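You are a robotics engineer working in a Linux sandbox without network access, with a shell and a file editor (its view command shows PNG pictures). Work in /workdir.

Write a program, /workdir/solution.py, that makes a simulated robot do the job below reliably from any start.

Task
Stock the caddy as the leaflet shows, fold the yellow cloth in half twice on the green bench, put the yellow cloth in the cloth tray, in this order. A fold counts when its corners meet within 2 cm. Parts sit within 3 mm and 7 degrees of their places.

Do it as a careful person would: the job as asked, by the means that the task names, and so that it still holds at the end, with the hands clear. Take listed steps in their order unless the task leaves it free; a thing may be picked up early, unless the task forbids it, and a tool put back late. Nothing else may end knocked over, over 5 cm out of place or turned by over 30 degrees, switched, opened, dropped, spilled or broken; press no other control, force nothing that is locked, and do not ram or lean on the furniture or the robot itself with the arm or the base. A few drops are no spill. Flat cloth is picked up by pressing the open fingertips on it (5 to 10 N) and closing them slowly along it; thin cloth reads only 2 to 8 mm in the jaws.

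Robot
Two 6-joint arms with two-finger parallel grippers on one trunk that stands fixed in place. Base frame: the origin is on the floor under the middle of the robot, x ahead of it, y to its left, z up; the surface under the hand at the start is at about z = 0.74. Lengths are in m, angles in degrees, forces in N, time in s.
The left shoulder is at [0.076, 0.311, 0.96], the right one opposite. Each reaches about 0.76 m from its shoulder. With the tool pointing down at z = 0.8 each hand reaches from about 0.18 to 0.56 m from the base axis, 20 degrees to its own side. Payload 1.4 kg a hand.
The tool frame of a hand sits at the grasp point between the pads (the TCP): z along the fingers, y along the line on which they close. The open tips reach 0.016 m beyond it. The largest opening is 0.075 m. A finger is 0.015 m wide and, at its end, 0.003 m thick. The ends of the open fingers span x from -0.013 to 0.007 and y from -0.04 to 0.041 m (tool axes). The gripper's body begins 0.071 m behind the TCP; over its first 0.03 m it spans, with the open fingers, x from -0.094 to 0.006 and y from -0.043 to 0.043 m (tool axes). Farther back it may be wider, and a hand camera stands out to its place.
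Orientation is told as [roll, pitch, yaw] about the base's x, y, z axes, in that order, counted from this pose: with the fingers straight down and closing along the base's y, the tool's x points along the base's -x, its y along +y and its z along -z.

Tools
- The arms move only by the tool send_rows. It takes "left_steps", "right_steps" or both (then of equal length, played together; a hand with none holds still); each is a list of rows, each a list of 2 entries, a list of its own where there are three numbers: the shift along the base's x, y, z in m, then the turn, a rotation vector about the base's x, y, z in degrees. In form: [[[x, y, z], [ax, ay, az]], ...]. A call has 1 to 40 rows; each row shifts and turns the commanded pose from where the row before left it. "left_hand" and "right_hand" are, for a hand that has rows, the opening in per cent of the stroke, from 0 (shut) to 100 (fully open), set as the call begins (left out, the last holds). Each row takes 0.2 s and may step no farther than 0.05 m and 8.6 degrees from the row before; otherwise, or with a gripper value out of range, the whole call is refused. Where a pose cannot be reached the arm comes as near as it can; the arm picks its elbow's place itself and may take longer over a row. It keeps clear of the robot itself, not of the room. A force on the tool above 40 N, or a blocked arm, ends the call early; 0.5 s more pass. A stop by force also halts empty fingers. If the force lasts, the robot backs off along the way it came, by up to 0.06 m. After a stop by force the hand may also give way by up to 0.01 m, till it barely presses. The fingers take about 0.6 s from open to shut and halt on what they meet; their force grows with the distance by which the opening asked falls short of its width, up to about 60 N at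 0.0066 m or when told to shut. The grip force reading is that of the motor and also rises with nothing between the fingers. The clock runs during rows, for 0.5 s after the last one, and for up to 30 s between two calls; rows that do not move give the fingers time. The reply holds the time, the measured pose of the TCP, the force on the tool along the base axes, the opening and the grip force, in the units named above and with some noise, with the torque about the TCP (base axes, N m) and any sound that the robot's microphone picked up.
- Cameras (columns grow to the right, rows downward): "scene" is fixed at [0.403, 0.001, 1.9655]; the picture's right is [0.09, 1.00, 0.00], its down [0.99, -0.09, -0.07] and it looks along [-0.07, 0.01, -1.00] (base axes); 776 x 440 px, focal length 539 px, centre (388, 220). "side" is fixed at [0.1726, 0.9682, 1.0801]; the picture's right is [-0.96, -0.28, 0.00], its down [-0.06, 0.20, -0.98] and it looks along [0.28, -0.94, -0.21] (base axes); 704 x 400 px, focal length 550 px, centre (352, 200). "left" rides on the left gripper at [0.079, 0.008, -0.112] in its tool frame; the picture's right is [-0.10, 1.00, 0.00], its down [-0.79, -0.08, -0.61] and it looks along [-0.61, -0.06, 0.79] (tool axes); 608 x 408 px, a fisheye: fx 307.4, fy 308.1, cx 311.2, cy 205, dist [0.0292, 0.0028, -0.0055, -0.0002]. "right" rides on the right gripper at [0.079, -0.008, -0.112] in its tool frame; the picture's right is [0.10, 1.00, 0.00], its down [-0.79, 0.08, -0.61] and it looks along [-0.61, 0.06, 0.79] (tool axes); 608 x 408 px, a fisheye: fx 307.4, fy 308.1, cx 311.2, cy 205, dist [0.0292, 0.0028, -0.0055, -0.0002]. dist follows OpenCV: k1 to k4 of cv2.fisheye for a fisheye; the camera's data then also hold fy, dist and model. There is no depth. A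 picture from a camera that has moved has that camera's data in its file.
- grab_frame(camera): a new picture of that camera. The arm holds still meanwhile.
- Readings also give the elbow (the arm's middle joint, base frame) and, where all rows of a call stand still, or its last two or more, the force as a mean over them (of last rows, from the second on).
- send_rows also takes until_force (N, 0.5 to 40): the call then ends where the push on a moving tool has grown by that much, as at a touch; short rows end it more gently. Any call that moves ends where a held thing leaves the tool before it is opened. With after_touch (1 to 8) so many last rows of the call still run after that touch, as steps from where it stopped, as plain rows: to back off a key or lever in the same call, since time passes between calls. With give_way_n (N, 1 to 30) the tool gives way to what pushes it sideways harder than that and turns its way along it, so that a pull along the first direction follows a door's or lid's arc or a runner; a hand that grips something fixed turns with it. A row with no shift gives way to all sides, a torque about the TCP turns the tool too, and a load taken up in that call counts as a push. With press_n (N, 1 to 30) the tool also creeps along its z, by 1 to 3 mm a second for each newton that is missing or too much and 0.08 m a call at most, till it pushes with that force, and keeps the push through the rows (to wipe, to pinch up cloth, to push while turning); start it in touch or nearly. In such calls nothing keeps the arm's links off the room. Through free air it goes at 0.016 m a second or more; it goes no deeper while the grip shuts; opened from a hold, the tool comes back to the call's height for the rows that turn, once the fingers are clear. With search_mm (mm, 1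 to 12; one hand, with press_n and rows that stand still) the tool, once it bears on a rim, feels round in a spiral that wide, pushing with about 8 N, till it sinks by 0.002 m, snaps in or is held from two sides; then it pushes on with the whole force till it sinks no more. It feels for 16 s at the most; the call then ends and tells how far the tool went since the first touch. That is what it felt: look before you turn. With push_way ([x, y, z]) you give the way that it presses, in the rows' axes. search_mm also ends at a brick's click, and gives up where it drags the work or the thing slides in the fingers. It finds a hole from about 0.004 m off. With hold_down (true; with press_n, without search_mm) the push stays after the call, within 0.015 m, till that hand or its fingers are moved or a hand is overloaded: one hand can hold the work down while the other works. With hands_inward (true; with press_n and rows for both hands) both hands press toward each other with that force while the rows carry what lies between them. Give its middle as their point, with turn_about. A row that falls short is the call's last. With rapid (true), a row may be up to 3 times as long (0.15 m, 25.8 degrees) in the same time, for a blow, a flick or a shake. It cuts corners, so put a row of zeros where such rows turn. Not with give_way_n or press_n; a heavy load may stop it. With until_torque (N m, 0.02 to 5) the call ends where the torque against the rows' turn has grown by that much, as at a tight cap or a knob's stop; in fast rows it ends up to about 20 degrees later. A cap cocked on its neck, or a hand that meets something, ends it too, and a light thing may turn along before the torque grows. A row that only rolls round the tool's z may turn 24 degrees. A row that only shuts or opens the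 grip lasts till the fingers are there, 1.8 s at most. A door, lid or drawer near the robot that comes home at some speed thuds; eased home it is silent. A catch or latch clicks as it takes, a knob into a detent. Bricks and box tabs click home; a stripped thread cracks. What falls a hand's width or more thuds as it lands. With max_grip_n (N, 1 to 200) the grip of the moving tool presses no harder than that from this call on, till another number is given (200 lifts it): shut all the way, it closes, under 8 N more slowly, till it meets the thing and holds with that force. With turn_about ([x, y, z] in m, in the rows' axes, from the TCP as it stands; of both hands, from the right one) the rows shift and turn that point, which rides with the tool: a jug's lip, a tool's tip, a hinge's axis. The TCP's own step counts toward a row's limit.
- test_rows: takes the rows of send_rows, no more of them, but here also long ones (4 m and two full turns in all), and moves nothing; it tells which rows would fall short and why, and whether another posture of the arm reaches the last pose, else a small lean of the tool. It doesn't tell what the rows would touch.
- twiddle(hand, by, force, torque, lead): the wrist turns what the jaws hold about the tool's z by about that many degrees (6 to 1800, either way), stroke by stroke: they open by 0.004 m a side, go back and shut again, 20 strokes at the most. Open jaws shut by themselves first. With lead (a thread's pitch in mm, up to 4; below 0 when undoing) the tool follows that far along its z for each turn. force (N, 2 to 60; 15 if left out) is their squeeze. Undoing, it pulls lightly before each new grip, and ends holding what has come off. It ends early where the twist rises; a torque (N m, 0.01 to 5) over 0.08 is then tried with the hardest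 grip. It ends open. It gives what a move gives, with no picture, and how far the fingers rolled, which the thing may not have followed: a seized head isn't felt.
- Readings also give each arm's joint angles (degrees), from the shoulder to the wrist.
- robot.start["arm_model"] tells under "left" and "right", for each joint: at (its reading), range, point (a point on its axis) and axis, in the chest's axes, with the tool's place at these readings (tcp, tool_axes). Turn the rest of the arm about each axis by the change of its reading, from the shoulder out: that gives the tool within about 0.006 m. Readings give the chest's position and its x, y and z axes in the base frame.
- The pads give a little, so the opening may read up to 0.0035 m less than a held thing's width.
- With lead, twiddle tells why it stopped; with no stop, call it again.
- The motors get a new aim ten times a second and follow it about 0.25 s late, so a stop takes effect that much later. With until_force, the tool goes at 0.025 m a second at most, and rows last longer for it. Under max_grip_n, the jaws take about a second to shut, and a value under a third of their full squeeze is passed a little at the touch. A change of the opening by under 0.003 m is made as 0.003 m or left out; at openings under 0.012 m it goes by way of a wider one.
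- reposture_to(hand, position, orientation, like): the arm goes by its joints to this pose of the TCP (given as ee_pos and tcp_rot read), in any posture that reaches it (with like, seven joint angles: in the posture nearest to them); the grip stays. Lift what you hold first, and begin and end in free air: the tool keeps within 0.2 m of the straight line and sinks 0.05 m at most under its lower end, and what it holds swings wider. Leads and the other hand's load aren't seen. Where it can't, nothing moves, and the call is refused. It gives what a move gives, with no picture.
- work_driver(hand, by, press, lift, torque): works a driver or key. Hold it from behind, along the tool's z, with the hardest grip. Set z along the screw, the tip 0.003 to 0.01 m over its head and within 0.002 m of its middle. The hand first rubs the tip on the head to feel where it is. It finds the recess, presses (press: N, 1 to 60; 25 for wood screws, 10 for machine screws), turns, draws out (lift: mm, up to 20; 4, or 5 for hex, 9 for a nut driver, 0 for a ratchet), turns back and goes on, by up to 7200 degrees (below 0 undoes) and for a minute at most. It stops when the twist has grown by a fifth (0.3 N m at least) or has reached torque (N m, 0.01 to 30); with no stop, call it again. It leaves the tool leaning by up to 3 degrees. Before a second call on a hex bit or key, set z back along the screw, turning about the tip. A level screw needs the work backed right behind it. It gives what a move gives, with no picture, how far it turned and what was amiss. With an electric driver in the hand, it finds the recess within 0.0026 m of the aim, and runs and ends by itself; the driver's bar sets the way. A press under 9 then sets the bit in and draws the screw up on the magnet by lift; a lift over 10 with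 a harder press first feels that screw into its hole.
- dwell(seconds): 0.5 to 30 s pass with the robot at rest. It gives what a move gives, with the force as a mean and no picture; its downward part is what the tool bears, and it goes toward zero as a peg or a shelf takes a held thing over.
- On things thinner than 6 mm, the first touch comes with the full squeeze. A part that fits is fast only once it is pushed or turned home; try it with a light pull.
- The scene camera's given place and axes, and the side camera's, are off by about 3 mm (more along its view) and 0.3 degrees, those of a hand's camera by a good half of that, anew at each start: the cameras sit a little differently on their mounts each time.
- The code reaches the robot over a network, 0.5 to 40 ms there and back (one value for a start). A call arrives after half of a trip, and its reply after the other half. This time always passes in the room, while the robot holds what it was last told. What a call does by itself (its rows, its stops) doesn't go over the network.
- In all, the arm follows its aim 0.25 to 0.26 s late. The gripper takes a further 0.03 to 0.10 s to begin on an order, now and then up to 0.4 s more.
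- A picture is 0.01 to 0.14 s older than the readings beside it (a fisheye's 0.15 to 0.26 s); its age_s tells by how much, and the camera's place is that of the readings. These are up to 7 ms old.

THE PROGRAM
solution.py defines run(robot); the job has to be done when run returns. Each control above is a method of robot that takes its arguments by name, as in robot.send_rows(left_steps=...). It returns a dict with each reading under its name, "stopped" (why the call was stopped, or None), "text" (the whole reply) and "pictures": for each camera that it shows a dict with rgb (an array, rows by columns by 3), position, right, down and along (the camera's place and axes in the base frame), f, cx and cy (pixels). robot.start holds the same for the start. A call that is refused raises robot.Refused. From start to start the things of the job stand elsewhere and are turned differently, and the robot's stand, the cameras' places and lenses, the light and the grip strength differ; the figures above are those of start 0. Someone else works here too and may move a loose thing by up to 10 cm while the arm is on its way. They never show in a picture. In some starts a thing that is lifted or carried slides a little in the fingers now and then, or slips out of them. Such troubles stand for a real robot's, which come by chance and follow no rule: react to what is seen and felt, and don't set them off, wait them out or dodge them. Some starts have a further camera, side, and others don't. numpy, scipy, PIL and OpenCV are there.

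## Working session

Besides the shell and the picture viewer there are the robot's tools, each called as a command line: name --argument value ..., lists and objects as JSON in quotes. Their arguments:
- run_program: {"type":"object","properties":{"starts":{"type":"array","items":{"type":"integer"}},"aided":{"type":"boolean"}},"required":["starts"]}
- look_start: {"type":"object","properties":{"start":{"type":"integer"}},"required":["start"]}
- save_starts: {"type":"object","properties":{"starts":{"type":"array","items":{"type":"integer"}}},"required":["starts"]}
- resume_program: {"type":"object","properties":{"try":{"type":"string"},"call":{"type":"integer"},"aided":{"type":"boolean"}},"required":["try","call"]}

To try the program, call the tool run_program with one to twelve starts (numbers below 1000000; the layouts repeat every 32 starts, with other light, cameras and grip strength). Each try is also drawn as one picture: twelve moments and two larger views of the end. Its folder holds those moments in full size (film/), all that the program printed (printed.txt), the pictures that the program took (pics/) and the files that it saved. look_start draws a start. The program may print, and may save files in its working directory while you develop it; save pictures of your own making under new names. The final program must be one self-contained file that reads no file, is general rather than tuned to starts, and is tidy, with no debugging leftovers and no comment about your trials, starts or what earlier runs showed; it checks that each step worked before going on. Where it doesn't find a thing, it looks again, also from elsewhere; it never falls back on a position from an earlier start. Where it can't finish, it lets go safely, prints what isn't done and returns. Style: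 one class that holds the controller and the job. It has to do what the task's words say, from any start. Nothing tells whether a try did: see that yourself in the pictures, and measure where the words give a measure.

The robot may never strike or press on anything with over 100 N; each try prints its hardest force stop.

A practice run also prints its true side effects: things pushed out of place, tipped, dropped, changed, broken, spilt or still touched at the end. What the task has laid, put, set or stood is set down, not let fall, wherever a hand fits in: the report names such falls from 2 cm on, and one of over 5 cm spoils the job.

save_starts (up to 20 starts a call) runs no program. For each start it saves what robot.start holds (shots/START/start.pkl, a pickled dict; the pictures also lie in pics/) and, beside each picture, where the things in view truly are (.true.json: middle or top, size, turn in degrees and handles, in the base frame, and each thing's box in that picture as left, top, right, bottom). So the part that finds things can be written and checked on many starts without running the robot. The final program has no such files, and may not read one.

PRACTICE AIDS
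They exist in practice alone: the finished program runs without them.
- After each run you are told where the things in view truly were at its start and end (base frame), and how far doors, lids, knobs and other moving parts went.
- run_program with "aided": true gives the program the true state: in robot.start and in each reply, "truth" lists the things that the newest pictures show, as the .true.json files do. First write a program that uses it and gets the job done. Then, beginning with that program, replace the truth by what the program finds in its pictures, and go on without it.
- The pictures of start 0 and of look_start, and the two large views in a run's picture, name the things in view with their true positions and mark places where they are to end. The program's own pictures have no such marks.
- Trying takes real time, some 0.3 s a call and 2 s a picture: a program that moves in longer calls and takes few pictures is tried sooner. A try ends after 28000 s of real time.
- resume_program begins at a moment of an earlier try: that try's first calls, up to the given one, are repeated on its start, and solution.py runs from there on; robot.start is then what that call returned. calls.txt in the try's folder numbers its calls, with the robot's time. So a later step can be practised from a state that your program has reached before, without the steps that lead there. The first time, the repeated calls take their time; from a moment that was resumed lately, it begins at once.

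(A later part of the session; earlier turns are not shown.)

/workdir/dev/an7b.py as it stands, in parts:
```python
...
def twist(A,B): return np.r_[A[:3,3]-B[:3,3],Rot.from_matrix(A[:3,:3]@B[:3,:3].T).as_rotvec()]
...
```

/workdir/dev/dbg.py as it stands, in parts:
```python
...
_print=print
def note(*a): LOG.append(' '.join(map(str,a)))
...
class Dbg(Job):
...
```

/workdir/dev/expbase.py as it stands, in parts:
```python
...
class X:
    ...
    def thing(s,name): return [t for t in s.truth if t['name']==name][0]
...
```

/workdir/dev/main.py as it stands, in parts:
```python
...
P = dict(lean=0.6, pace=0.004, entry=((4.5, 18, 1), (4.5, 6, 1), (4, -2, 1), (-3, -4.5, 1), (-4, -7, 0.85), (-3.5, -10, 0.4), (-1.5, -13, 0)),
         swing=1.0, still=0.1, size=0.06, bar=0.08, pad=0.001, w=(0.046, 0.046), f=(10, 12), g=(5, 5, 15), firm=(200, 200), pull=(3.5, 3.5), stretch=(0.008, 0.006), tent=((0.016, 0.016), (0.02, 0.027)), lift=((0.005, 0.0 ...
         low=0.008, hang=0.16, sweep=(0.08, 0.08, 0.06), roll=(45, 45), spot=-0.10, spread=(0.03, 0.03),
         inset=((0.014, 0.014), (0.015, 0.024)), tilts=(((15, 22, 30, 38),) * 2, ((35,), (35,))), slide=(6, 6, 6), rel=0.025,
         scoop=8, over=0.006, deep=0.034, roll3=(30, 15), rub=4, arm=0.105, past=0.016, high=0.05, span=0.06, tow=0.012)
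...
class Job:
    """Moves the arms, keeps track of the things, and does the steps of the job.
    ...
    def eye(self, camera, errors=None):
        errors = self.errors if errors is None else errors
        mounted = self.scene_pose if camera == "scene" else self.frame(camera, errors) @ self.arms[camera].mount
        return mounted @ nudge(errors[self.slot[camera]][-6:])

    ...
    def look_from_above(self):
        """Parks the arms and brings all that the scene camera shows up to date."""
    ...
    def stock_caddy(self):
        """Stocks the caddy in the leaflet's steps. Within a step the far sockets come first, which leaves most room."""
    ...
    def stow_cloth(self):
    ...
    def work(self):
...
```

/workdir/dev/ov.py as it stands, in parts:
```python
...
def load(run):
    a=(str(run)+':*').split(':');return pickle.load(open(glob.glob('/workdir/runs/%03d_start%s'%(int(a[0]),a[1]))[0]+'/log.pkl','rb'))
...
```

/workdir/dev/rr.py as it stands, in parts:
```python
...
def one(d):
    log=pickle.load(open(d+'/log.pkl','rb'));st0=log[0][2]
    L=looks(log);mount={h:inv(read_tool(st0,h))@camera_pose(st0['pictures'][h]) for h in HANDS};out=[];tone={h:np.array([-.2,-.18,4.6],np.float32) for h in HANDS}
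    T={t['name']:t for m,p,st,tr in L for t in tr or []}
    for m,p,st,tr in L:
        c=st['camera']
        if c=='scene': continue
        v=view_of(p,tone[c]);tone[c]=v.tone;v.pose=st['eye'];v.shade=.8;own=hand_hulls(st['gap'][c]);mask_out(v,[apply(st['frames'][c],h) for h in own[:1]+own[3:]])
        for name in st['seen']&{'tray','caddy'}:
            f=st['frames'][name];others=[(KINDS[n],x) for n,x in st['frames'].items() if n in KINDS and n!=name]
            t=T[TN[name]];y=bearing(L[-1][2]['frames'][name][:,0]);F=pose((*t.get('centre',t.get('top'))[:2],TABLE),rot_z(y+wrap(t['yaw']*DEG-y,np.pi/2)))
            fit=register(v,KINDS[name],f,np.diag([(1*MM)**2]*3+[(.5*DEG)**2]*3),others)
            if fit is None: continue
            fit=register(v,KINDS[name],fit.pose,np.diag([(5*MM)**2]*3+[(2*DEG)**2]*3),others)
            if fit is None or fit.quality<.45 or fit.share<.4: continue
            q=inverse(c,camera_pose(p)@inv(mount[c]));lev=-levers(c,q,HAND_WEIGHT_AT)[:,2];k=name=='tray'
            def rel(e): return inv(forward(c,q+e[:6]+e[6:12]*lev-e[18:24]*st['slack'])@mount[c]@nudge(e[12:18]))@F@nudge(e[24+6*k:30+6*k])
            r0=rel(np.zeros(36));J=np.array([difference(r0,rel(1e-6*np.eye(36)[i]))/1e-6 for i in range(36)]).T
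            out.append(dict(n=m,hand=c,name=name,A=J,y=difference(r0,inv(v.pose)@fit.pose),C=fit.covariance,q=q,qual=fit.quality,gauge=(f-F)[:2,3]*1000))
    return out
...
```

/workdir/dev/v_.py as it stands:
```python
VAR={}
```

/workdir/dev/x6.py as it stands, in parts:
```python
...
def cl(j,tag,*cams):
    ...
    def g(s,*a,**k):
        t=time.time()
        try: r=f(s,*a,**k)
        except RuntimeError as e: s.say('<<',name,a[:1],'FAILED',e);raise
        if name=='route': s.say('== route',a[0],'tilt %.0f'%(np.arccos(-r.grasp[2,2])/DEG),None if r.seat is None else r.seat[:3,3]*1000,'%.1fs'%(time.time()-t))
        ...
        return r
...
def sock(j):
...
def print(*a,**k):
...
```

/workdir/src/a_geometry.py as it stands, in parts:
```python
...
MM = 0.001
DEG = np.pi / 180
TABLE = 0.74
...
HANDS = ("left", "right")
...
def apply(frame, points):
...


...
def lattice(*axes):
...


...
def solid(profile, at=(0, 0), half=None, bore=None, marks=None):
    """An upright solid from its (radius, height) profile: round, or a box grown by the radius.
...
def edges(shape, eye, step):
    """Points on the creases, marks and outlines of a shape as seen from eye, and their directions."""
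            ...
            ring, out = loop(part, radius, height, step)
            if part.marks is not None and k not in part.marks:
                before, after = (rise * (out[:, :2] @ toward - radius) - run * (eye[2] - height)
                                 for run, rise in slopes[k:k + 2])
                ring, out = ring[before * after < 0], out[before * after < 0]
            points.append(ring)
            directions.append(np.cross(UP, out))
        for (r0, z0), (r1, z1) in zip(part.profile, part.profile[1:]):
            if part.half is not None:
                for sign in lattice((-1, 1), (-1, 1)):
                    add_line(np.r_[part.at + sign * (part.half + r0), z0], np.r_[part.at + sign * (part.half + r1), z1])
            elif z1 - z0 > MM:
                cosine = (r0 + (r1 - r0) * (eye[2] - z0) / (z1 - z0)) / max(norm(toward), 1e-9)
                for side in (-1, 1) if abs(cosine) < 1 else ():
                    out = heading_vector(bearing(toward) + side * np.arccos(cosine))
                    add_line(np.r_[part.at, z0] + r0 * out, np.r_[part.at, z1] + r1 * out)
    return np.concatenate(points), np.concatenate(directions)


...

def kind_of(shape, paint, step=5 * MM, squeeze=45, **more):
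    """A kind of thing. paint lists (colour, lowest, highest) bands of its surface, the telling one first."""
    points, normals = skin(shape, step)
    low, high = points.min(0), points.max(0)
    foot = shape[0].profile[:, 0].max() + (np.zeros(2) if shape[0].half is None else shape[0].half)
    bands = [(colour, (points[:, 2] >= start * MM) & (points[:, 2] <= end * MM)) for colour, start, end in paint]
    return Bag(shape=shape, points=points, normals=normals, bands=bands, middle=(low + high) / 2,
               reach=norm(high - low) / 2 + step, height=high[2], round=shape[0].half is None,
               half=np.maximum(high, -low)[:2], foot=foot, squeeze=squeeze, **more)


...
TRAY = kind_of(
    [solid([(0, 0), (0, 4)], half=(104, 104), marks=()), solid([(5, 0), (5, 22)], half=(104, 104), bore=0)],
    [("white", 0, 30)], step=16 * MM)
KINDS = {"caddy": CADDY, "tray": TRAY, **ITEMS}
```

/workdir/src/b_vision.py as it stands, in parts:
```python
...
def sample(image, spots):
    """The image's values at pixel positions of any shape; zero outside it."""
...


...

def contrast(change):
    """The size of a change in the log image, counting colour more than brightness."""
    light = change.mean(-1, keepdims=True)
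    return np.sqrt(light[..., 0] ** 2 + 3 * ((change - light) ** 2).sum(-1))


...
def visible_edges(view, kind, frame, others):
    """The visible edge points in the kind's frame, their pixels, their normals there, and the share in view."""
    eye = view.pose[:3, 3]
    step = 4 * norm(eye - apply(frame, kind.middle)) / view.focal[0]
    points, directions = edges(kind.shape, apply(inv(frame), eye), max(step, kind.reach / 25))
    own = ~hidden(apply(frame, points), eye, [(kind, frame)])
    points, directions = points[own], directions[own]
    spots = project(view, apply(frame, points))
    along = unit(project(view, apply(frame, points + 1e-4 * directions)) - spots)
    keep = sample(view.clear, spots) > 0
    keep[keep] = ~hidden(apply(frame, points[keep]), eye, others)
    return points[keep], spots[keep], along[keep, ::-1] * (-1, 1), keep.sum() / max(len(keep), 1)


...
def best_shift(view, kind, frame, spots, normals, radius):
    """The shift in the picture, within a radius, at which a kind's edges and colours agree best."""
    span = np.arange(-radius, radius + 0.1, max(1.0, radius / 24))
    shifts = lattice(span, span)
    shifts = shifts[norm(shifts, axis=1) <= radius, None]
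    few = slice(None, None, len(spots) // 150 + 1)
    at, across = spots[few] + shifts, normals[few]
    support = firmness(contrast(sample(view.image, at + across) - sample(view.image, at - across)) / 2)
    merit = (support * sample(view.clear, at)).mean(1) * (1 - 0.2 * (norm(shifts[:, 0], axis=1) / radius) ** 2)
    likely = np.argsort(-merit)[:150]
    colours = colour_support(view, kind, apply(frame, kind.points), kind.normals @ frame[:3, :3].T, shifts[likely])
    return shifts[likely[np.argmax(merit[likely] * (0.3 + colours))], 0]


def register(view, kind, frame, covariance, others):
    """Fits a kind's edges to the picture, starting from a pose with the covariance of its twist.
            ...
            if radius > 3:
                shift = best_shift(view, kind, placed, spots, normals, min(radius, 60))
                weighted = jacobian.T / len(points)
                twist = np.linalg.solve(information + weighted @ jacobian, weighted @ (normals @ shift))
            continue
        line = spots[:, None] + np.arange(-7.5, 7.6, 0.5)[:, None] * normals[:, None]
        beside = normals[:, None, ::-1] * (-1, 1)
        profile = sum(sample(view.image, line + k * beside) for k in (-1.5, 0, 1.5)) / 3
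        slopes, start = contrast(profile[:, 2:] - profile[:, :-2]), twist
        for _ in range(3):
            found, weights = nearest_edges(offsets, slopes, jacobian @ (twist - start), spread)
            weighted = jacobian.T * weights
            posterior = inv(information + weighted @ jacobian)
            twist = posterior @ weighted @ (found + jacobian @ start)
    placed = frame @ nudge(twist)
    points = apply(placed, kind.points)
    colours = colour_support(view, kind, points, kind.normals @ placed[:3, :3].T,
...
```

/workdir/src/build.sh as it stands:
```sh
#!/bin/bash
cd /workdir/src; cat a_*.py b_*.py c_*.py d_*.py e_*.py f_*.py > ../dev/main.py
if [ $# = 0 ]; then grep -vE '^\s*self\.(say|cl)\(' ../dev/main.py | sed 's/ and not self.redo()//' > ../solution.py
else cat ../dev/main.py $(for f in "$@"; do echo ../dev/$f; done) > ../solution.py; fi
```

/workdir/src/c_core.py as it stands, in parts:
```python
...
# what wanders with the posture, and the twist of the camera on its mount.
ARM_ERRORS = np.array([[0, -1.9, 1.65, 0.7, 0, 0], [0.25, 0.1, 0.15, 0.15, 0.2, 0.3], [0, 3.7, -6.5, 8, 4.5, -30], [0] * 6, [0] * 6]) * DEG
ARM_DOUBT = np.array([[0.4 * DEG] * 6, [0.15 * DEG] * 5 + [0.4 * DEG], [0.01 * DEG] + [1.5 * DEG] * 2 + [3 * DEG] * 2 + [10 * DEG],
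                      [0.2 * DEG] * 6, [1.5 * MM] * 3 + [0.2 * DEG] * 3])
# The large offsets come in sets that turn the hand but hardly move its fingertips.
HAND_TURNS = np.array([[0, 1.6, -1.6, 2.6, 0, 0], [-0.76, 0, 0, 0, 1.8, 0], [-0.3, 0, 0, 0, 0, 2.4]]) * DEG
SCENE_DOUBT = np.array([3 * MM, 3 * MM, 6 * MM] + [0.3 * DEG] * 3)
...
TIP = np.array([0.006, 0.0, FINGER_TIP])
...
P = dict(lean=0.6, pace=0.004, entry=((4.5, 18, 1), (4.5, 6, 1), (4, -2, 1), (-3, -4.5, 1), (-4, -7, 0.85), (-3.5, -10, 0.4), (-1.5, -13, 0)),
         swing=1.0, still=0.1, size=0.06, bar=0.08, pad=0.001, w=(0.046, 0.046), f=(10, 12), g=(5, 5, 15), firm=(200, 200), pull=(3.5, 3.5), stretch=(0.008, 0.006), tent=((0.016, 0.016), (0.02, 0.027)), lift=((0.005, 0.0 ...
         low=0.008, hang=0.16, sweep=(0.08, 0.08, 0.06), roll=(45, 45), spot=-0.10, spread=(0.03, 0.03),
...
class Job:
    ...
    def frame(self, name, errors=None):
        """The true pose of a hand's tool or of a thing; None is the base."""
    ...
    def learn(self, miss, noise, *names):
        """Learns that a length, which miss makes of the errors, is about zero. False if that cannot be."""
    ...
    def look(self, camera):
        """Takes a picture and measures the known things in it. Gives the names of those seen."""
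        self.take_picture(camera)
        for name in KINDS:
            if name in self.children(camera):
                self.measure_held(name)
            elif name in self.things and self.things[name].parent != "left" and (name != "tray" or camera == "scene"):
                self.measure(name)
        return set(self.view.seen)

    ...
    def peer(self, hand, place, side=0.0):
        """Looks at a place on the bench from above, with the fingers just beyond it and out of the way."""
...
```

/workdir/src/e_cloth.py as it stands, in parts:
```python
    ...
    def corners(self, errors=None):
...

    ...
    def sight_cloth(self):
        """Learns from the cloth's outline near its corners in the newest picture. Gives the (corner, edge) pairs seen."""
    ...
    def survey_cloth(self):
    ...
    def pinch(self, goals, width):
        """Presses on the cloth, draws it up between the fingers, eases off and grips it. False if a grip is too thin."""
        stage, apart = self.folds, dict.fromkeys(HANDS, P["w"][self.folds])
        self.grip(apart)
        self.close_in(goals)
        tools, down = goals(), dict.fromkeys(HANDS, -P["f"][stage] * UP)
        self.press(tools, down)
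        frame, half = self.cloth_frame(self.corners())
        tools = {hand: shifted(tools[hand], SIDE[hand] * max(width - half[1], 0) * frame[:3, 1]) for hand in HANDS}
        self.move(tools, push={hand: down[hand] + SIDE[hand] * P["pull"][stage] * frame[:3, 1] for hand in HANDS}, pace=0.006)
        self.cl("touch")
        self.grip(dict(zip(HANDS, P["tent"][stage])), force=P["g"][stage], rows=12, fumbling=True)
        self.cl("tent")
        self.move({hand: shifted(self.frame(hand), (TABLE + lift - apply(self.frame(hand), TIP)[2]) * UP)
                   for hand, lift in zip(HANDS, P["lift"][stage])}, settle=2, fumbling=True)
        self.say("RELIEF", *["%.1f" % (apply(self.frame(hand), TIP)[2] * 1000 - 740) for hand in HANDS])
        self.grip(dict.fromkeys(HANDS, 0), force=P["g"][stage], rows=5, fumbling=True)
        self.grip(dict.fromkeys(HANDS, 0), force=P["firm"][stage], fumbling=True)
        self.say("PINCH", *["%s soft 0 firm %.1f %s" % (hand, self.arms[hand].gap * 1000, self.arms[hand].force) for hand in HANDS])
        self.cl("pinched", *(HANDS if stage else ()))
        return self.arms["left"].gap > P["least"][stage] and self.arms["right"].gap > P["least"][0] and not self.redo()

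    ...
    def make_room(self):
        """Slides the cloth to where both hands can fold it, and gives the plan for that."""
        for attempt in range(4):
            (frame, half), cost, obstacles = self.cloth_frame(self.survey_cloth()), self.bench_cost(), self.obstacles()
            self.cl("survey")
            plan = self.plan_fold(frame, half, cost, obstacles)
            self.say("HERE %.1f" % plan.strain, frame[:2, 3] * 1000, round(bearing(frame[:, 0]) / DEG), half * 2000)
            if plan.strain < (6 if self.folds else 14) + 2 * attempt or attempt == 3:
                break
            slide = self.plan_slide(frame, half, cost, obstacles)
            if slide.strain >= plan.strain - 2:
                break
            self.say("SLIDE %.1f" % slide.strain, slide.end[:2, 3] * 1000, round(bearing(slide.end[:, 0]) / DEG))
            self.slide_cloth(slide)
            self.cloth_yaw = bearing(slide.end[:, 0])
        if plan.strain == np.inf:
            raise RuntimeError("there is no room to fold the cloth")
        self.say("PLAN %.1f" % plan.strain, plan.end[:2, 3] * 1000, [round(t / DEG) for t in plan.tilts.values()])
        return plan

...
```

View /workdir/v/a.png

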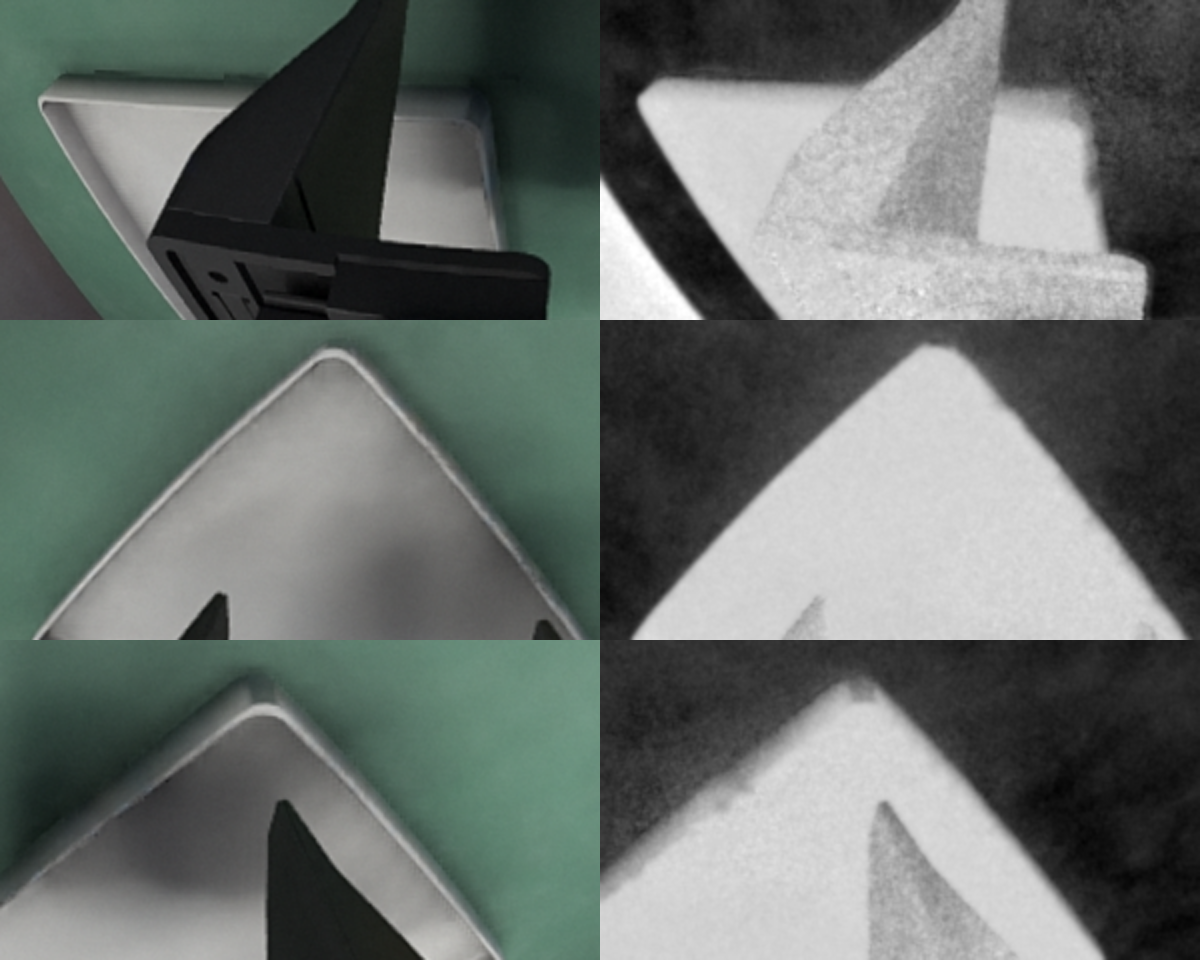

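```bash
cd /workdir/src; python - <<'E'
s=open('a_geometry.py').read()
s=s.replace('''def kind_of(shape, paint, step=5 * MM, squeeze=45, **more):
    """A kind of thing. paint lists (colour, lowest, highest) bands of its surface, the telling one first."""''','''def kind_of(shape, paint, step=5 * MM, squeeze=45, outline=None, **more):
    """A kind of thing. paint lists (colour, lowest, highest) bands of its surface, the telling one first.

    A thing with confusing inner edges has an outline: a plainer shape, which is measured by colour alone.
    """''')
s=s.replace("foot=foot, squeeze=squeeze, **more)","foot=foot, squeeze=squeeze, outline=outline, **more)")
s=s.replace('''    [("white", 0, 30)], step=16 * MM)''','''    [("white", 0, 30)], step=16 * MM, outline=[solid([(5, 0), (5, 22)], half=(104, 104), marks=())])''')
s=s.replace('''            if part.half is not None:
                for sign in''','''            if part.half is not None:
                for sign in''')
s=s.replace('''                for sign in lattice((-1, 1), (-1, 1)):
                    add_line''','''                for sign in lattice((-1, 1), (-1, 1)) if part.marks is None else ():
                    add_line''')
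open('a_geometry.py','w').write(s)
s=open('b_vision.py').read()
s=s.replace("edges(kind.shape, apply(inv(frame), eye)","edges(kind.outline or kind.shape, apply(inv(frame), eye)")
s=s.replace('''def contrast(change):
    """The size of a change in the log image, counting colour more than brightness."""
    light = change.mean(-1, keepdims=True)
    return np.sqrt(light[..., 0] ** 2 + 3 * ((change - light) ** 2).sum(-1))''','''def contrast(kind, change):
    """The size of a change in the log image, counting colour more than brightness."""
    light = change.mean(-1, keepdims=True)
    return np.sqrt(light[..., 0] ** 2 * (not kind.outline) + 3 * ((change - light) ** 2).sum(-1))''')
s=s.replace("contrast(sample(","contrast(kind, sample(").replace("contrast(profile","contrast(kind, profile")
open('b_vision.py','w').write(s)
E
./build.sh dbg.py x6.py x9.py v_.py; cd ../dev; export OMP_NUM_THREADS=1 OPENBLAS_NUM_THREADS=1; python - <<'E'
s=open('rr.py').read()
s=s.replace('''            fit=register(v,KINDS[name],f,np.diag([(1*MM)**2]*3+[(.5*DEG)**2]*3),others)
            if fit is None: continue
''','''            fit=register(v,KINDS[name],f,np.diag([(5*MM)**2]*3+[(1*DEG)**2]*3),others)
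            if fit is None: continue
            fit=register(v,KINDS[name],fit.pose,np.diag([(5*MM)**2]*3+[(2*DEG)**2]*3),others)
            if fit is None: continue
''')
s=s.replace('''            out.append(dict(''','''            B=np.zeros((6,3))
            if k:
                keep=TRAY.outline
                for i,pf in enumerate(([(4,0),(5,22)],[(5,0),(4,22)],[(5,0),(5,21)])):
                    TRAY.outline=[solid(pf,half=(104,104),marks=())];g=register(v,TRAY,fit.pose,np.diag([(5*MM)**2]*3+[(2*DEG)**2]*3),others)
                    if g: B[:,i]=g.twist
                TRAY.outline=keep;g=register(v,TRAY,fit.pose,np.diag([(5*MM)**2]*3+[(2*DEG)**2]*3),others)
                if g is None: continue
                B-=g.twist[:,None]
            out.append(dict(B=B,''')
open('rr.py','w').write(s)
E
time python rr.py | head -3
cat > rr2.py <<'E'
from ov import *
np.set_printoptions(precision=2,suppress=True,linewidth=200)
R=pickle.load(open('rr.pkl','rb'))
U=np.r_[[DEG]*12,[MM]*3,[DEG]*3,[DEG]*6,([MM]*3+[DEG]*3)*2,1,1,1]
def info(hand,w,extra,names=('tray','caddy'),drop=()):
    out=[]
    for k,O in R.items():
        O=[o for o in O if o['hand']==hand and o['name'] in names and (k,o['n']) not in drop]
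        if not O: continue
        A=np.array([np.c_[o['A'],o['B']]*U for o in O]);y=np.array([o['y'] for o in O]);C=np.array([o['C'] for o in O])
        N=C*extra+np.einsum('nij,nkj->nik',A[:,:,:6],A[:,:,:6])*w*w;W=inv(N)
        out.append((np.einsum('nij,nik,nkl->jl',A,W,A),np.einsum('nij,nik,nk->j',A,W,y),np.einsum('ni,nik,nk',y,W,y)+np.linalg.slogdet(N)[1].sum(),A,W,y,[(k,o['n']) for o in O]))
    return out
def em2(I,it=600):
    K=np.diag(np.r_[[1.6]*6,1e-3,1,1,1,1,3,[1.5]*3,[.2]*3,[.1]*6,[.4,.4,.1,.02,.02,.3]*2,[.01]*3]**2);mean=np.zeros(39);ms=[*range(6),*range(7,12),*range(18,24),36,37,38]
    for _ in range(it):
        Ki=inv(K);Ps=[inv(i[0]+Ki) for i in I]
        A=sum(H-H@Pm@H for (H,*_),Pm in zip(I,Ps));b=sum(g-H@Pm@g for (H,g,*_),Pm in zip(I,Ps));mean[ms]=np.linalg.solve(A[np.ix_(ms,ms)]+1e-3*np.eye(len(ms)),b[ms])
        X=np.array([mean+Pm@(g-H@mean) for (H,g,*_),Pm in zip(I,Ps)]);M=(X-mean).T@(X-mean)/len(X)+np.mean(Ps,0);K[:6,:6]=M[:6,:6]
    t=sum(.5*(c-2*g@mean+mean@H@mean-(g-H@mean)@Pm@(g-H@mean)-np.linalg.slogdet(Pm)[1]+np.linalg.slogdet(K)[1]) for (H,g,c,*_),Pm in zip(I,Ps))
    chi={n:r@W_@r for (H,g,c,A,W,y,ns),x in zip(I,X) for n,r,W_ in zip(ns,y-A@x,W)}
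    return t,K,mean,X,chi
if __name__=='__main__':
  for hand in HANDS:
    drop=set()
    for _ in range(3):
        t,K,mean,X,chi=em2(info(hand,.15,4,drop=drop),60);drop|={n for n,c in chi.items() if c>30}
    print(hand,'dropped',len(drop),'of',len(drop)+len(chi),np.percentile(list(chi.values()),[25,50,75]))
    for w,ex in((.05,2),(.1,2),(.15,2),(.1,5),(.2,5)): print(w,ex,round(em2(info(hand,w,ex,drop=drop),60)[0]),end=' | ')
    t,K,mean,X,chi=em2(info(hand,.12,3,drop=drop));print('\n off',mean[:6],'sag',mean[7:12],'play',mean[18:24],'shape',mean[36:])
    l,v=np.linalg.eigh(K[:6,:6]);print(np.sqrt(abs(l)));print(v.T[:3]);print(X[:,:6].round(1))
E
python rr2.py
```

```text
043_start320 34 0.74 [-3.4  2.7] [-4.5  2.9]
043_start321 31 0.7 [-0.6  4. ] [-12.8   8.8]
043_start322 32 0.71 [-7.2 -4.6] [-3.1 -3. ]
left dropped 1 of 92 [1.96 3.83 6.98]
0.05 2 -2463 | 0.1 2 -2580 | 0.15 2 -2610 | 0.1 5 -2686 | 0.2 5 -2664 | 
 off [ 0.09 -0.93  0.2   1.22 -0.31  0.09] sag [ 2.83 -3.06  4.03 -0.56 -0.64] play [ 0.15  0.06 -0.05  0.08  0.07  0.06] shape [-0.32  0.98  0.38]
[0.01 0.13 0.35 1.53 1.83 4.73]
[[-0.67 -0.48 -0.4  -0.05 -0.39 -0.08]
 [ 0.33  0.02 -0.69 -0.61  0.2   0.01]
 [ 0.49 -0.72 -0.14  0.44  0.11  0.14]]
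[[ 0.8 -0.4 -0.2  1.5 -1.9  0.4]
 [ 0.   3.  -3.8  5.6 -1.7  0.6]
 [-0.3 -1.8  0.6  0.7  1.   0.7]
 [ 0.2 -1.6  1.3 -0.3 -1.3  3.5]
 [ 1.9  1.4 -2.9  5.  -2.4 -5.5]
 [-0.6 -2.5  2.2 -1.1  1.   0.8]
 [ 0.1 -2.5  2.7 -1.8 -0.5 -0.5]
 [ 0.3 -4.3  4.2 -3.1 -0.4  2.2]
 [ 0.3 -0.5 -0.4  1.8 -1.   1.9]
 [ 0.  -3.5  3.5 -2.4  0.   0.5]
 [-0.4  2.1 -4.   6.1  1.  -2.5]
 [-1.2 -0.6 -0.8  2.6  2.5 -1. ]]
right dropped 5 of 285 [1.24 2.81 6.13]
0.05 2 -7468 | 0.1 2 -7829 | 0.15 2 -7915 | 0.1 5 -7913 | 0.2 5 -7849 | 
 off [ 0.   -1.51  1.84 -1.43 -0.14 -0.49] sag [ 2.06 -1.75  5.41  4.9  14.42] play [ 0.14  0.05  0.02 -0.04  0.02  0.04] shape [-0.72 -0.55 -0.16]
[0.01 0.09 0.22 1.01 2.55 3.12]
[[ 0.12 -0.03 -0.78 -0.61  0.01  0.04]
 [ 0.71  0.58  0.26 -0.22  0.2   0.  ]
 [ 0.62 -0.63 -0.16  0.37  0.23  0.08]]
[[-0.3 -2.1  2.5 -2.3  0.8 -0.1]
 [-0.1 -2.7  3.  -3.   0.8 -1.4]
 [-0.4 -0.3  1.  -0.4  0.1  0.9]
 [-0.3  2.3 -1.9  3.2 -0.5  1. ]
 [ 0.  -3.   3.7 -3.6 -1.1  2.6]
 [-0.4 -1.6  1.9 -1.6  1.1 -2.3]
 [ 0.4  0.1  0.1  0.8 -0.9 -0.1]
 [ 0.3 -1.5  1.6 -1.  -0.4  0.2]
 [ 0.8 -3.   3.  -3.  -2.  -4.3]
 [ 0.3 -4.   4.7 -4.8 -1.5  2.8]
 [-0.  -1.7  1.5 -1.3  1.1 -5.9]
 [-0.2 -0.7  1.  -0.3  0.9  0.8]]
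real	0m39.021s
user	1m14.353s
sys	0m1.620s
```

```bash
cd /workdir/runs; grep -h -E "CLOTH touch|RELIEF|PINCH|F1|S FOLD2" 042_start19[236]/log.txt | cut -c1-260 | head -40; python - <<'E'
import re,glob,numpy as np
Z={0:[],1:[]}
for f in sorted(glob.glob('03[6-9]*/log.txt')+glob.glob('04[0-2]*/log.txt')):
    n=0
    for l in open(f):
        if 'F1' in l[:3]: n=1
        m=re.findall(r'[lr] \[[-\d]+, [-\d]+, (\d+)\] roll ([-\d.]+)',l)
        if 'CLOTH touch' in l and len(m)==2: Z[n].append([float(x) for a in m for x in a])
for n in Z: z=np.array(Z[n]);print(n,len(z),z.mean(0).round(1),z.std(0).round(1))
E
```

```text
[178 249] CLOTH touch [[256, 3, 741], [292, -294, 741], [578, -254, 741], [552, 25, 741]] l [400, 4, 742] roll -0.4 d [-143, -141, 148, 153] r [432, -268, 743] roll 0.4 d [150, 142, -146, -147] top 0.758
[180 256] RELIEF 4.6 4.4
[182 259] PINCH left soft 0 firm 2.0 [ 1.  -0.1  0.5] right soft 0 firm 2.0 [1.1 0.  0.5]
F1 [-3, 1, -1] [0, 1, -2]
F1 [-2, 1, -1] [0, 1, -2]
[215 336] CLOTH touch [[280, 25, 741], [568, -54, 741], [566, -54, 743], [278, 23, 742]] l [415, -31, 743] roll 0.0 d [-145, 153, 151, -147] r [389, -132, 744] roll -0.2 d [149, -149, -147, 151] top 0.749
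[217 343] RELIEF 6.1 6.2
[219 347] PINCH left soft 0 firm 2.0 [ 4.  -1.7  0.4] right soft 0 firm 2.6 [ 0.1 -0.2 -0.3]
[239 364] CLOTH touch [[280, 29, 741], [563, -58, 741], [561, -58, 743], [278, 28, 742]] l [413, -32, 743] roll 0.0 d [-145, 151, 149, -146] r [385, -129, 744] roll -0.1 d [146, -150, -148, 148] top 0.749
[241 370] RELIEF 5.9 6.9
[243 374] PINCH left soft 0 firm 2.0 [ 0.5 -0.7 -0.3] right soft 0 firm 5.5 [-0.3  0.  -0.8]
[263 391] CLOTH touch [[301, 39, 741], [566, -61, 741], [564, -61, 743], [296, 37, 742]] l [421, -30, 743] roll -0.0 d [-136, 147, 145, -140] r [386, -127, 744] roll 0.4 d [137, -146, -145, 141] top 0.751
[267 400] RELIEF 6.2 6.0
[269 404] PINCH left soft 0 firm 2.3 [-0.1  0.4  1.1] right soft 0 firm 4.1 [-0.2  0.  -0.1]
  S FOLD2 [[8, 7, 0], [5, 8, 2], [-21, -19, -2], [7, 3, -2]] 39 top 0.765
[301 467] CLOTH touch [[394, -20, 743], [392, -18, 745], [353, -23, 741], [390, -24, 741]] r [385, -219, 747] roll 7.3 d [196, 198, 195, 192] top 0.765
[307 473] PINCH 3.2
[177 247] CLOTH touch [[340, 205, 741], [331, -93, 741], [625, -90, 741], [633, 190, 741]] l [467, 190, 741] roll -0.3 d [-127, -137, 157, 166] r [465, -85, 742] roll 0.4 d [133, 134, -160, -161] top 0.758
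[179 253] RELIEF 4.3 4.3
[181 256] PINCH left soft 0 firm 2.6 [-0.3  0.4 -0.8] right soft 0 firm 2.4 [-0.9 -0.4  0.5]
F1 [-1, 18, 0] [32, 19, 0]
F1 [-1, 19, 0] [35, 20, 0]
[213 326] CLOTH touch [[332, 96, 741], [614, -4, 741], [605, 33, 741], [314, 100, 741]] l [443, 53, 743] roll -0.2 d [-118, 180, 162, -136] r [419, -52, 744] roll -0.1 d [122, -176, -158, 140] top 0.758
[215 334] RELIEF 6.8 5.2
[217 337] PINCH left soft 0 firm 1.9 [ 1.9 -1.   0.2] right soft 0 firm 3.8 [1.2 0.1 0.4]
[237 354] CLOTH touch [[327, 94, 741], [611, 13, 741], [602, 48, 741], [310, 97, 741]] l [440, 54, 742] roll -0.3 d [-119, 175, 160, -136] r [422, -50, 744] roll 0.2 d [122, -173, -157, 139] top 0.754
[239 361] RELIEF 6.1 6.6
[241 364] PINCH left soft 0 firm 2.9 [ 0.9 -0.6  0.4] right soft 0 firm 6.0 [1.5 0.7 0. ]
  S FOLD2 [[5, -11, 2], [5, 19, 0], [-13, 1, 0], [3, -9, 0]] 31 top 0.77
[271 429] CLOTH touch [[651, 5, 742], [680, 17, 741], [655, 28, 741], [653, 9, 741]] r [578, -154, 749] roll 7.4 d [173, 194, 195, 177] top 0.765
[277 435] PINCH 3.8
[178 245] CLOTH touch [[243, 94, 741], [319, -193, 741], [602, -106, 741], [531, 162, 741]] l [406, 118, 743] roll -0.2 d [-164, -166, 130, 132] r [480, -144, 742] roll -0.3 d [169, 168, -128, -127] top 0.759
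[180 252] RELIEF 4.4 2.8
[182 255] PINCH left soft 0 firm 2.2 [-0.7 -0.6  0.1] right soft 0 firm 2.5 [0.2 0.5 0.3]
F1 [-3, 3, -1] [0, 2, -2]
F1 [-4, 3, -1] [0, 2, -2]
[215 331] CLOTH touch [[303, 87, 741], [588, 4, 741], [586, 4, 743], [300, 85, 742]] l [461, 27, 745] roll 0.5 d [-168, 129, 127, -170] r [432, -76, 742] roll -0.3 d [169, -128, -126, 171] top 0.748
[217 338] RELIEF 6.8 5.5
[219 341] PINCH left soft 0 firm 2.0 [ 1.5 -0.1  1.3] right soft 0 firm 2.7 [ 0.6  0.4 -0.3]
[241 360] CLOTH touch [[295, 77, 741], [585, 17, 741], [583, 18, 743], [292, 74, 742]] l [455, 28, 744] roll -0.2 d [-166, 130, 128, -169] r [433, -76, 743] roll -0.2 d [167, -129, -127, 170] top 0.748
0 40 [ 7.409e+02 -3.000e-01  7.414e+02  0.000e+00] [1.5 0.2 1.8 0.3]
1 49 [ 7.426e+02 -1.000e-01  7.427e+02  0.000e+00] [1.4 0.3 1.7 0.2]
```

```bash
cd /workdir/src; python - <<'E'
s=open('a_geometry.py').read()
s=s.replace("solid([(5, 0), (5, 22)], half=(104, 104), bore=0)","solid([(4.4, 0), (4.4, 22)], half=(104, 104), bore=0)")
s=s.replace("outline=[solid([(5, 0), (5, 22)]","outline=[solid([(4.4, 0), (4.4, 22)]")
open('a_geometry.py','w').write(s)
s=open('c_core.py').read()
s=s.replace("ARM_ERRORS = np.array([[0, -1.9, 1.65, 0.7, 0, 0], [0.25, 0.1, 0.15, 0.15, 0.2, 0.3], [0, 3.7, -6.5, 8, 4.5, -30], [0] * 6, [0] * 6]) * DEG",
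"ARM_ERRORS = np.array([[0, -1.55, 1.3, 0, 0, 0], [0.2, 0.1, 0.1, 0.1, 0.15, 0.2], [0, 3, -3.3, 5.5, 3, 0], [0] * 6, [0] * 6]) * DEG")
s=s.replace("[0.01 * DEG] + [1.5 * DEG] * 2 + [3 * DEG] * 2 + [10 * DEG],","[0.01 * DEG] + [1.2 * DEG] * 2 + [3 * DEG] * 3,")
s=s.replace("[[0, 1.6, -1.6, 2.6, 0, 0], [-0.76, 0, 0, 0, 1.8, 0], [-0.3, 0, 0, 0, 0, 2.4]]","[[0, 2.0, -2.2, 2.8, 0, 0], [-0.7, 0, 0, 0, 1.7, 0], [-0.3, 0, 0, 0, 0, 2.5]]")
s=s.replace('''self.things[name].parent != "left" and (name != "tray" or camera == "scene"):''','''self.things[name].parent != "left":''')
s=s.replace("w=(0.046, 0.046)","w=(0.046, 0.075)").replace("tent=((0.016, 0.016), (0.02, 0.027)), lift=((0.005, 0.005), (0.004, 0.007)), redo=0, least=(0.0008, 0.002)","tent=((0.016, 0.016), (0.024, 0.028)), lift=((0.005, 0.005), (0.007, 0.007)), redo=0, least=(0.0008, 0.0008)")
open('c_core.py','w').write(s)
s=open('e_cloth.py').read()
s=s.replace('''        self.survey_cloth()
        for side in (0.25, -0.25):
            self.peer("right", self.corners().mean(0), side)
            self.sight_cloth()
''','''        self.survey_cloth()
        places = [self.corners().mean(0)] + [self.frame(name)[:3, 3] for name in self.things if name == "tray"]
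        for place, side in itertools.product(places[::-1], (-0.25, 0.25)):
            self.peer("right", place, side)
            self.sight_cloth()
''')
s=s.replace('''        self.cl("touch")
''','''        self.cl("touch")
        for hand in HANDS:
            self.learn(lambda errors: apply(self.frame(hand, errors), TIP)[2] - TABLE - (1.1 + 1.5 * stage) * MM, MM, hand)
''')
s=s.replace('''self.cl("pinched", *(HANDS if stage else ()))''','''self.cl("pinched", *HANDS)''')
open('e_cloth.py','w').write(s)
E
grep -n "def peer" -A10 c_core.py | head -3; cd ../dev; cat tab4.py; cat pv2.py; cat pv3.py
```

```text
389:    def peer(self, hand, place, side=0.0):
390-        """Looks at a place on the bench from above, with the fingers just beyond it and out of the way."""
391-        toward = place - SHOULDER[hand]
import re,sys,glob,ast,numpy as np
for run in sys.argv[1:]:
  rows=[]
  for d in sorted(glob.glob('/workdir/runs/%03d_start*'%int(run)),key=lambda d:(int(d.split('start')[1])%32,d)):
    A=open(d+'/log.txt').read().split('\n')
    k=[i for i,l in enumerate(A) if 'PLAN ' in l]
    if len(k)<2: continue
    L=A[k[1]:];g=lambda p:[l for l in L if p in l]
    if not g('S FOLD2'): continue
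    C=lambda t:np.array(ast.literal_eval(re.search(r'\[\[.*?\]\]',g('CLOTH '+t)[0]).group(0)),float)
    c0=C('touch');u=(c0[1]-c0[0]);u/=np.linalg.norm(u);out=''
    for t in('tent','pinched'):
        if not g('CLOTH '+t): continue
        m=(C(t)-c0)@u;out+=' %s b %3.0f %3.0f t %3.0f %3.0f |'%(t[0],m[0],-m[1],m[3],-m[2])
    p=re.findall(r'soft ([\d.]+) firm ([\d.]+)',g('PINCH left')[0])
    S=np.array(ast.literal_eval(re.search(r'\[\[.*?\]\]',g('S FOLD2')[0]).group(0)))
    v=[l for l in A if l.startswith('VAR')];name=re.search(r"'name': '(\w+)'",v[0]) if v else None
    res=re.findall(r'S (?:LAUNCH|TRAY) .*\]\] (\d+)','\n'.join(L))
    rows.append('%s %s %3s%s g %s %s | in %3d %3d out %3d %3d | %d %s'%(name.group(1) if name else '',run,d.split('start')[1],out,p[0][1],p[1][1],*(S[1]-S[0])[:2],*(S[2]-S[3])[:2],max(np.linalg.norm(a-b) for a in S for b in S),' '.join(res)))
  print('\n'.join(sorted(rows,key=lambda r:r.split()[0])))
# python pv2.py RUN "starts" : pinched pictures (left,right) of fold 2 and scene after fold 2
from ov import *
import re
rows=[]
for b in sys.argv[2].split():
    a=int(sys.argv[1]);T=open('/workdir/runs/%03d_start%s/log.txt'%(a,b)).read()
    T2=T[:T.index('CLOTH FOLD2')]
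    n1=int(re.findall(r'\[(\d+) \d+\] CLOTH pinched',T2)[-1]);n2=int(re.findall(r'\[(\d+) \d+\] CLOTH FOLD2',T)[0])
    res=re.search(r'S FOLD2.*\] (\d+) top',T).group(1);n=0;ims={}
    for k,kw,r in load('%d:%s'%(a,b)):
        if k not in('state','start'): n+=1
        if k=='grab_frame':
            c=kw['camera'];p=r['pictures'][c]
            if n in(n1-1,n1) and c!='scene': ims[c]=p['rgb'][40:260,154:474]
            if n==n2:
                t=[t for t in r['truth'] if t['name']=='yellow cloth'][0];v=view_of(p,np.zeros(3,np.float32));u=project(v,np.array(t['centre'])).astype(int)
                ims['s']=cv2.resize(p['rgb'][u[1]-55:u[1]+55,u[0]-55:u[0]+55],(220,220),interpolation=cv2.INTER_CUBIC)
    im=np.ascontiguousarray((255*(np.hstack([ims['left'],ims['right'],ims['s']])/255.)**.75).astype(np.uint8));cv2.putText(im,'%s: %s'%(b,res),(3,14),0,.5,(255,0,0),1);rows.append(im)
geo.save(np.vstack(rows),'a')
# python pv3.py hand "run:start ..." : zoomed pinched pictures of fold 2
from ov import *
import re
ims=[];hand=sys.argv[1]
for run in sys.argv[2].split():
    a,b=run.split(':');a=int(a);T=open('/workdir/runs/%03d_start%s/log.txt'%(a,b)).read()
    T2=T[:T.index('CLOTH FOLD2')]
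    n1=int(re.findall(r'\[(\d+) \d+\] CLOTH pinched',T2)[-1]);g=re.findall(r'firm ([\d.]+)',re.findall('PINCH left.*',T2)[-1])
    S=np.array(eval(re.search(r'S FOLD2 (\[\[.*?\]\])',T).group(1)));n=0
    for k,kw,r in load(run):
        if k not in('state','start'): n+=1
        if k=='grab_frame' and n in(n1-1,n1) and kw['camera']==hand:
            im=cv2.resize(r['pictures'][hand]['rgb'][115:205,234:394],(320,180),interpolation=cv2.INTER_CUBIC);im=np.ascontiguousarray((255*(im/255.)**.6).astype(np.uint8))
            cv2.putText(im,'%s g%s in%s out%s'%(run,g[hand=='right'],(S[1]-S[0])[:2],(S[2]-S[3])[:2]),(3,14),0,.42,(255,0,0),1);ims.append(im)
geo.save(geo.grid(ims,4),'a')
```

```bash
cd /workdir/dev; cat > xa.py <<'E'

def sc(s):
    if not P.get('skip'):
        try: Job.stock_caddy(s)
        finally: sock(s)
    else:
        s.look_from_above()
        for side in (.45,0,-.45): s.peer('left',s.frame('caddy')[:3,3],side)
        s.peer('left',s.frame('air blower' if 'air blower' in s.things else 'caddy')[:3,3])
Dbg.stock_caddy=sc
def stow(s):
    if P.get('stop'): s.cl('FOLD2');raise KeyboardInterrupt
    Job.stow_cloth(s)
Dbg.stow_cloth=stow
def experiment(j):
    V=VARS[int(j.scene_pose[0,3]*1e6+j.scene_pose[1,3]*1e6)%len(VARS)];P.update(V);note('VAR',V);RES.append(V.get('name',''))
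    try: j.work()
    except KeyboardInterrupt: pass
    finally: _print(*RES,'t%.0f'%j.robot.time);note('RES',*RES)
E
cat > v_.py <<'E'
VARS=[dict(skip=1,stop=1,name='E')]
E
cat > tab5.py <<'E'
import re,sys,glob,ast,numpy as np
from numpy.linalg import norm
for run in sys.argv[1:]:
  rows=[]
  for d in sorted(glob.glob('/workdir/runs/%03d_start*'%int(run)),key=lambda d:(int(d.split('start')[1])%32,d)):
    A=open(d+'/log.txt').read().split('\n')
    k=[i for i,l in enumerate(A) if 'PLAN ' in l]+[len(A)];name=re.search(r"'name': '(\w+)'",A[0]);out='%s %4s'%(name.group(1) if name else '',d.split('start')[1])
    for st,(a,b) in enumerate(zip(k,k[1:3])):
        L=A[a:b];g=lambda p:[l for l in L if p in l]
        C=lambda t,i=0:np.array(ast.literal_eval(re.search(r'\[\[.*?\]\]',g('CLOTH '+t)[i]).group(0)),float)
        if not g('CLOTH pinched'): out+=' ---';continue
        c0=C('touch');m=C('pinched',-1)-c0;p=re.findall(r'firm ([\d.]+)',g('PINCH left')[-1]);n='*'*(len(g('PINCH left'))-1)
        D=[np.array(ast.literal_eval(x)) for x in re.findall(r' d (\[.*?\])',g('CLOTH touch')[0])]
        if st==0:
            u=c0[3]-c0[0];u/=norm(u);m=m@u;F=re.findall(r'F1 (.*)','\n'.join(L))
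            out+=' %s%s L %2.0f %2.0f R %2.0f %2.0f F1 %-17s'%(re.findall(r'\[.*?\]',L[0])[-1].replace(' ',''),n,m[0],-m[3],m[1],-m[2],re.sub(r', -?\d+\]',']',F[0]).replace(' ','') if F else '')
        else:
            u=c0[1]-c0[0];u/=norm(u);m=m@u
            out+='|%s off %3.0f %3.0f b %2.0f %2.0f t %2.0f %2.0f g %s %s'%(n,D[0].mean(),-D[1].mean(),m[0],-m[1],m[3],-m[2],*p)
    S=re.findall(r'S FOLD2 (\[\[.*?\]\])','\n'.join(A))
    if S:
        S=np.array(ast.literal_eval(S[0]));out+=' | 01 %3d %3d 32 %3d %3d 03 %3d %3d| %d %s'%(*(S[1]-S[0])[:2],*(S[2]-S[3])[:2],*(S[3]-S[0])[:2],max(norm(a-b) for a in S for b in S),' '.join(re.findall(r'S (?:LAUNCH|TRAY) .*\]\] (\d+)','\n'.join(A))))
    rows.append(out)
  print('\n'.join(sorted(rows,key=lambda r:r.split()[0])))
E
python tab5.py 42; cd ../src; ./build.sh dbg.py x6.py xa.py v_.py; cd ../dev; timeout 250 python fake.py 29 2>&1 | tail -3
```

```text
  192 [15,15] L 15 16 R  9 16 F1 [-3,1][0,1]      |** off   3  -1 b 120 181 t 119 215 g 2.3 4.1 | 01  -3   1 32 -28 -22 03  -1  -4| 39 41 36
  193 [15,15] L 12 15 R 17 13 F1 [-1,18][32,19]   |* off  22  18 b 329 -53 t 349 -46 g 2.9 6.0 | 01   0  30 32 -16  10 03  -2   2| 30 31 35
  196 [15,15] L 11 21 R 22  8 F1 [-3,3][0,2]      |** off -20 -22 b 336 -61 t 333 -41 g 2.9 2.9 | 01  16  14 32   2   6 03  -1  -6| 26 27 33
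  198 [38,15]* L 24 36 R 11 20 F1 [0,-1][-5,-2]    | off   4   3 b 82 219 t 77 216 g 2.8 2.8 | 01  -3   2 32   1   8 03  -1  -7| 10 10 9
  201 [15,15] L 16 15 R 11 20 F1 [0,0][-2,0]      | off  13  16 b 389 -90 t 381 -88 g 2.6 3.0 | 01  -5  -1 32  -3   5 03  -2  -8| 8 9 10
  203 [15,15] L 15 15 R 17 15 F1 [-1,1][-1,2]     | off   0   0 b 304 -16 t 302 -16 g 3.1 3.7 | 01  10   4 32   6  10 03   2  -7| 14 14 19
  204 [22,15] L 14 21 R 20 12 F1 [-2,1][-1,1]     | off   5   5 b 356 -59 t 352 -57 g 3.4 3.1 | 01   1   2 32  -3   6 03   3  -6| 9 8 16
  206 [15,15] L 14 16 R  8 23 F1 [1,-1][-5,-1]    | off   9   5 b 328 -25 t 323 -26 g 2.9 2.9 | 01  -4  -1 32  -4   6 03   2  -7| 9 9 9
  207 [30,15] L 14 21 R 19 13 F1 [-33,16][-1,15]  | off  -9  -6 b 223 69 t 275 80 g 3.7 2.2 | 01   7   3 32 -71  14 03  60 -42| 73 72 72 57
  208 [15,15] L 11 16 R 24 24 F1 [-1,-5][-9,-7]   | off   4   4 b 380 -100 t 355 -91 g 2.6 2.2 | 01  25   0 32  31  17 03  -4 -21| 36 37 37 36 43
  210 [15,15] L 13 21 R 25  8 F1 [-5,4][-2,3]     | off  -9 -12 b 263  6 t 267 22 g 4.0 2.3 | 01  20  18 32   4   8 03   4  -1| 26 27 39
  211 [15,15] L 14 14 R  6 24 F1 [3,-1][-5,0]     | off  15  11 b 102 205 t 109 206 g 4.0 2.9 | 01 -11   0 32 -26  16 03  17 -18| 33 33 15
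E FOLD2 408 t179
```

```bash
cd /workdir/dev; sed -i "s/k=\[i for i,l in enumerate(A) if 'PLAN ' in l\]+\[len(A)\]/k=[i for i,l in enumerate(A) if 'PLAN ' in l]+[next((i for i,l in enumerate(A) if 'CLOTH FOLD2' in l),len(A))]/" tab5.py
```

```text
(no output)
```

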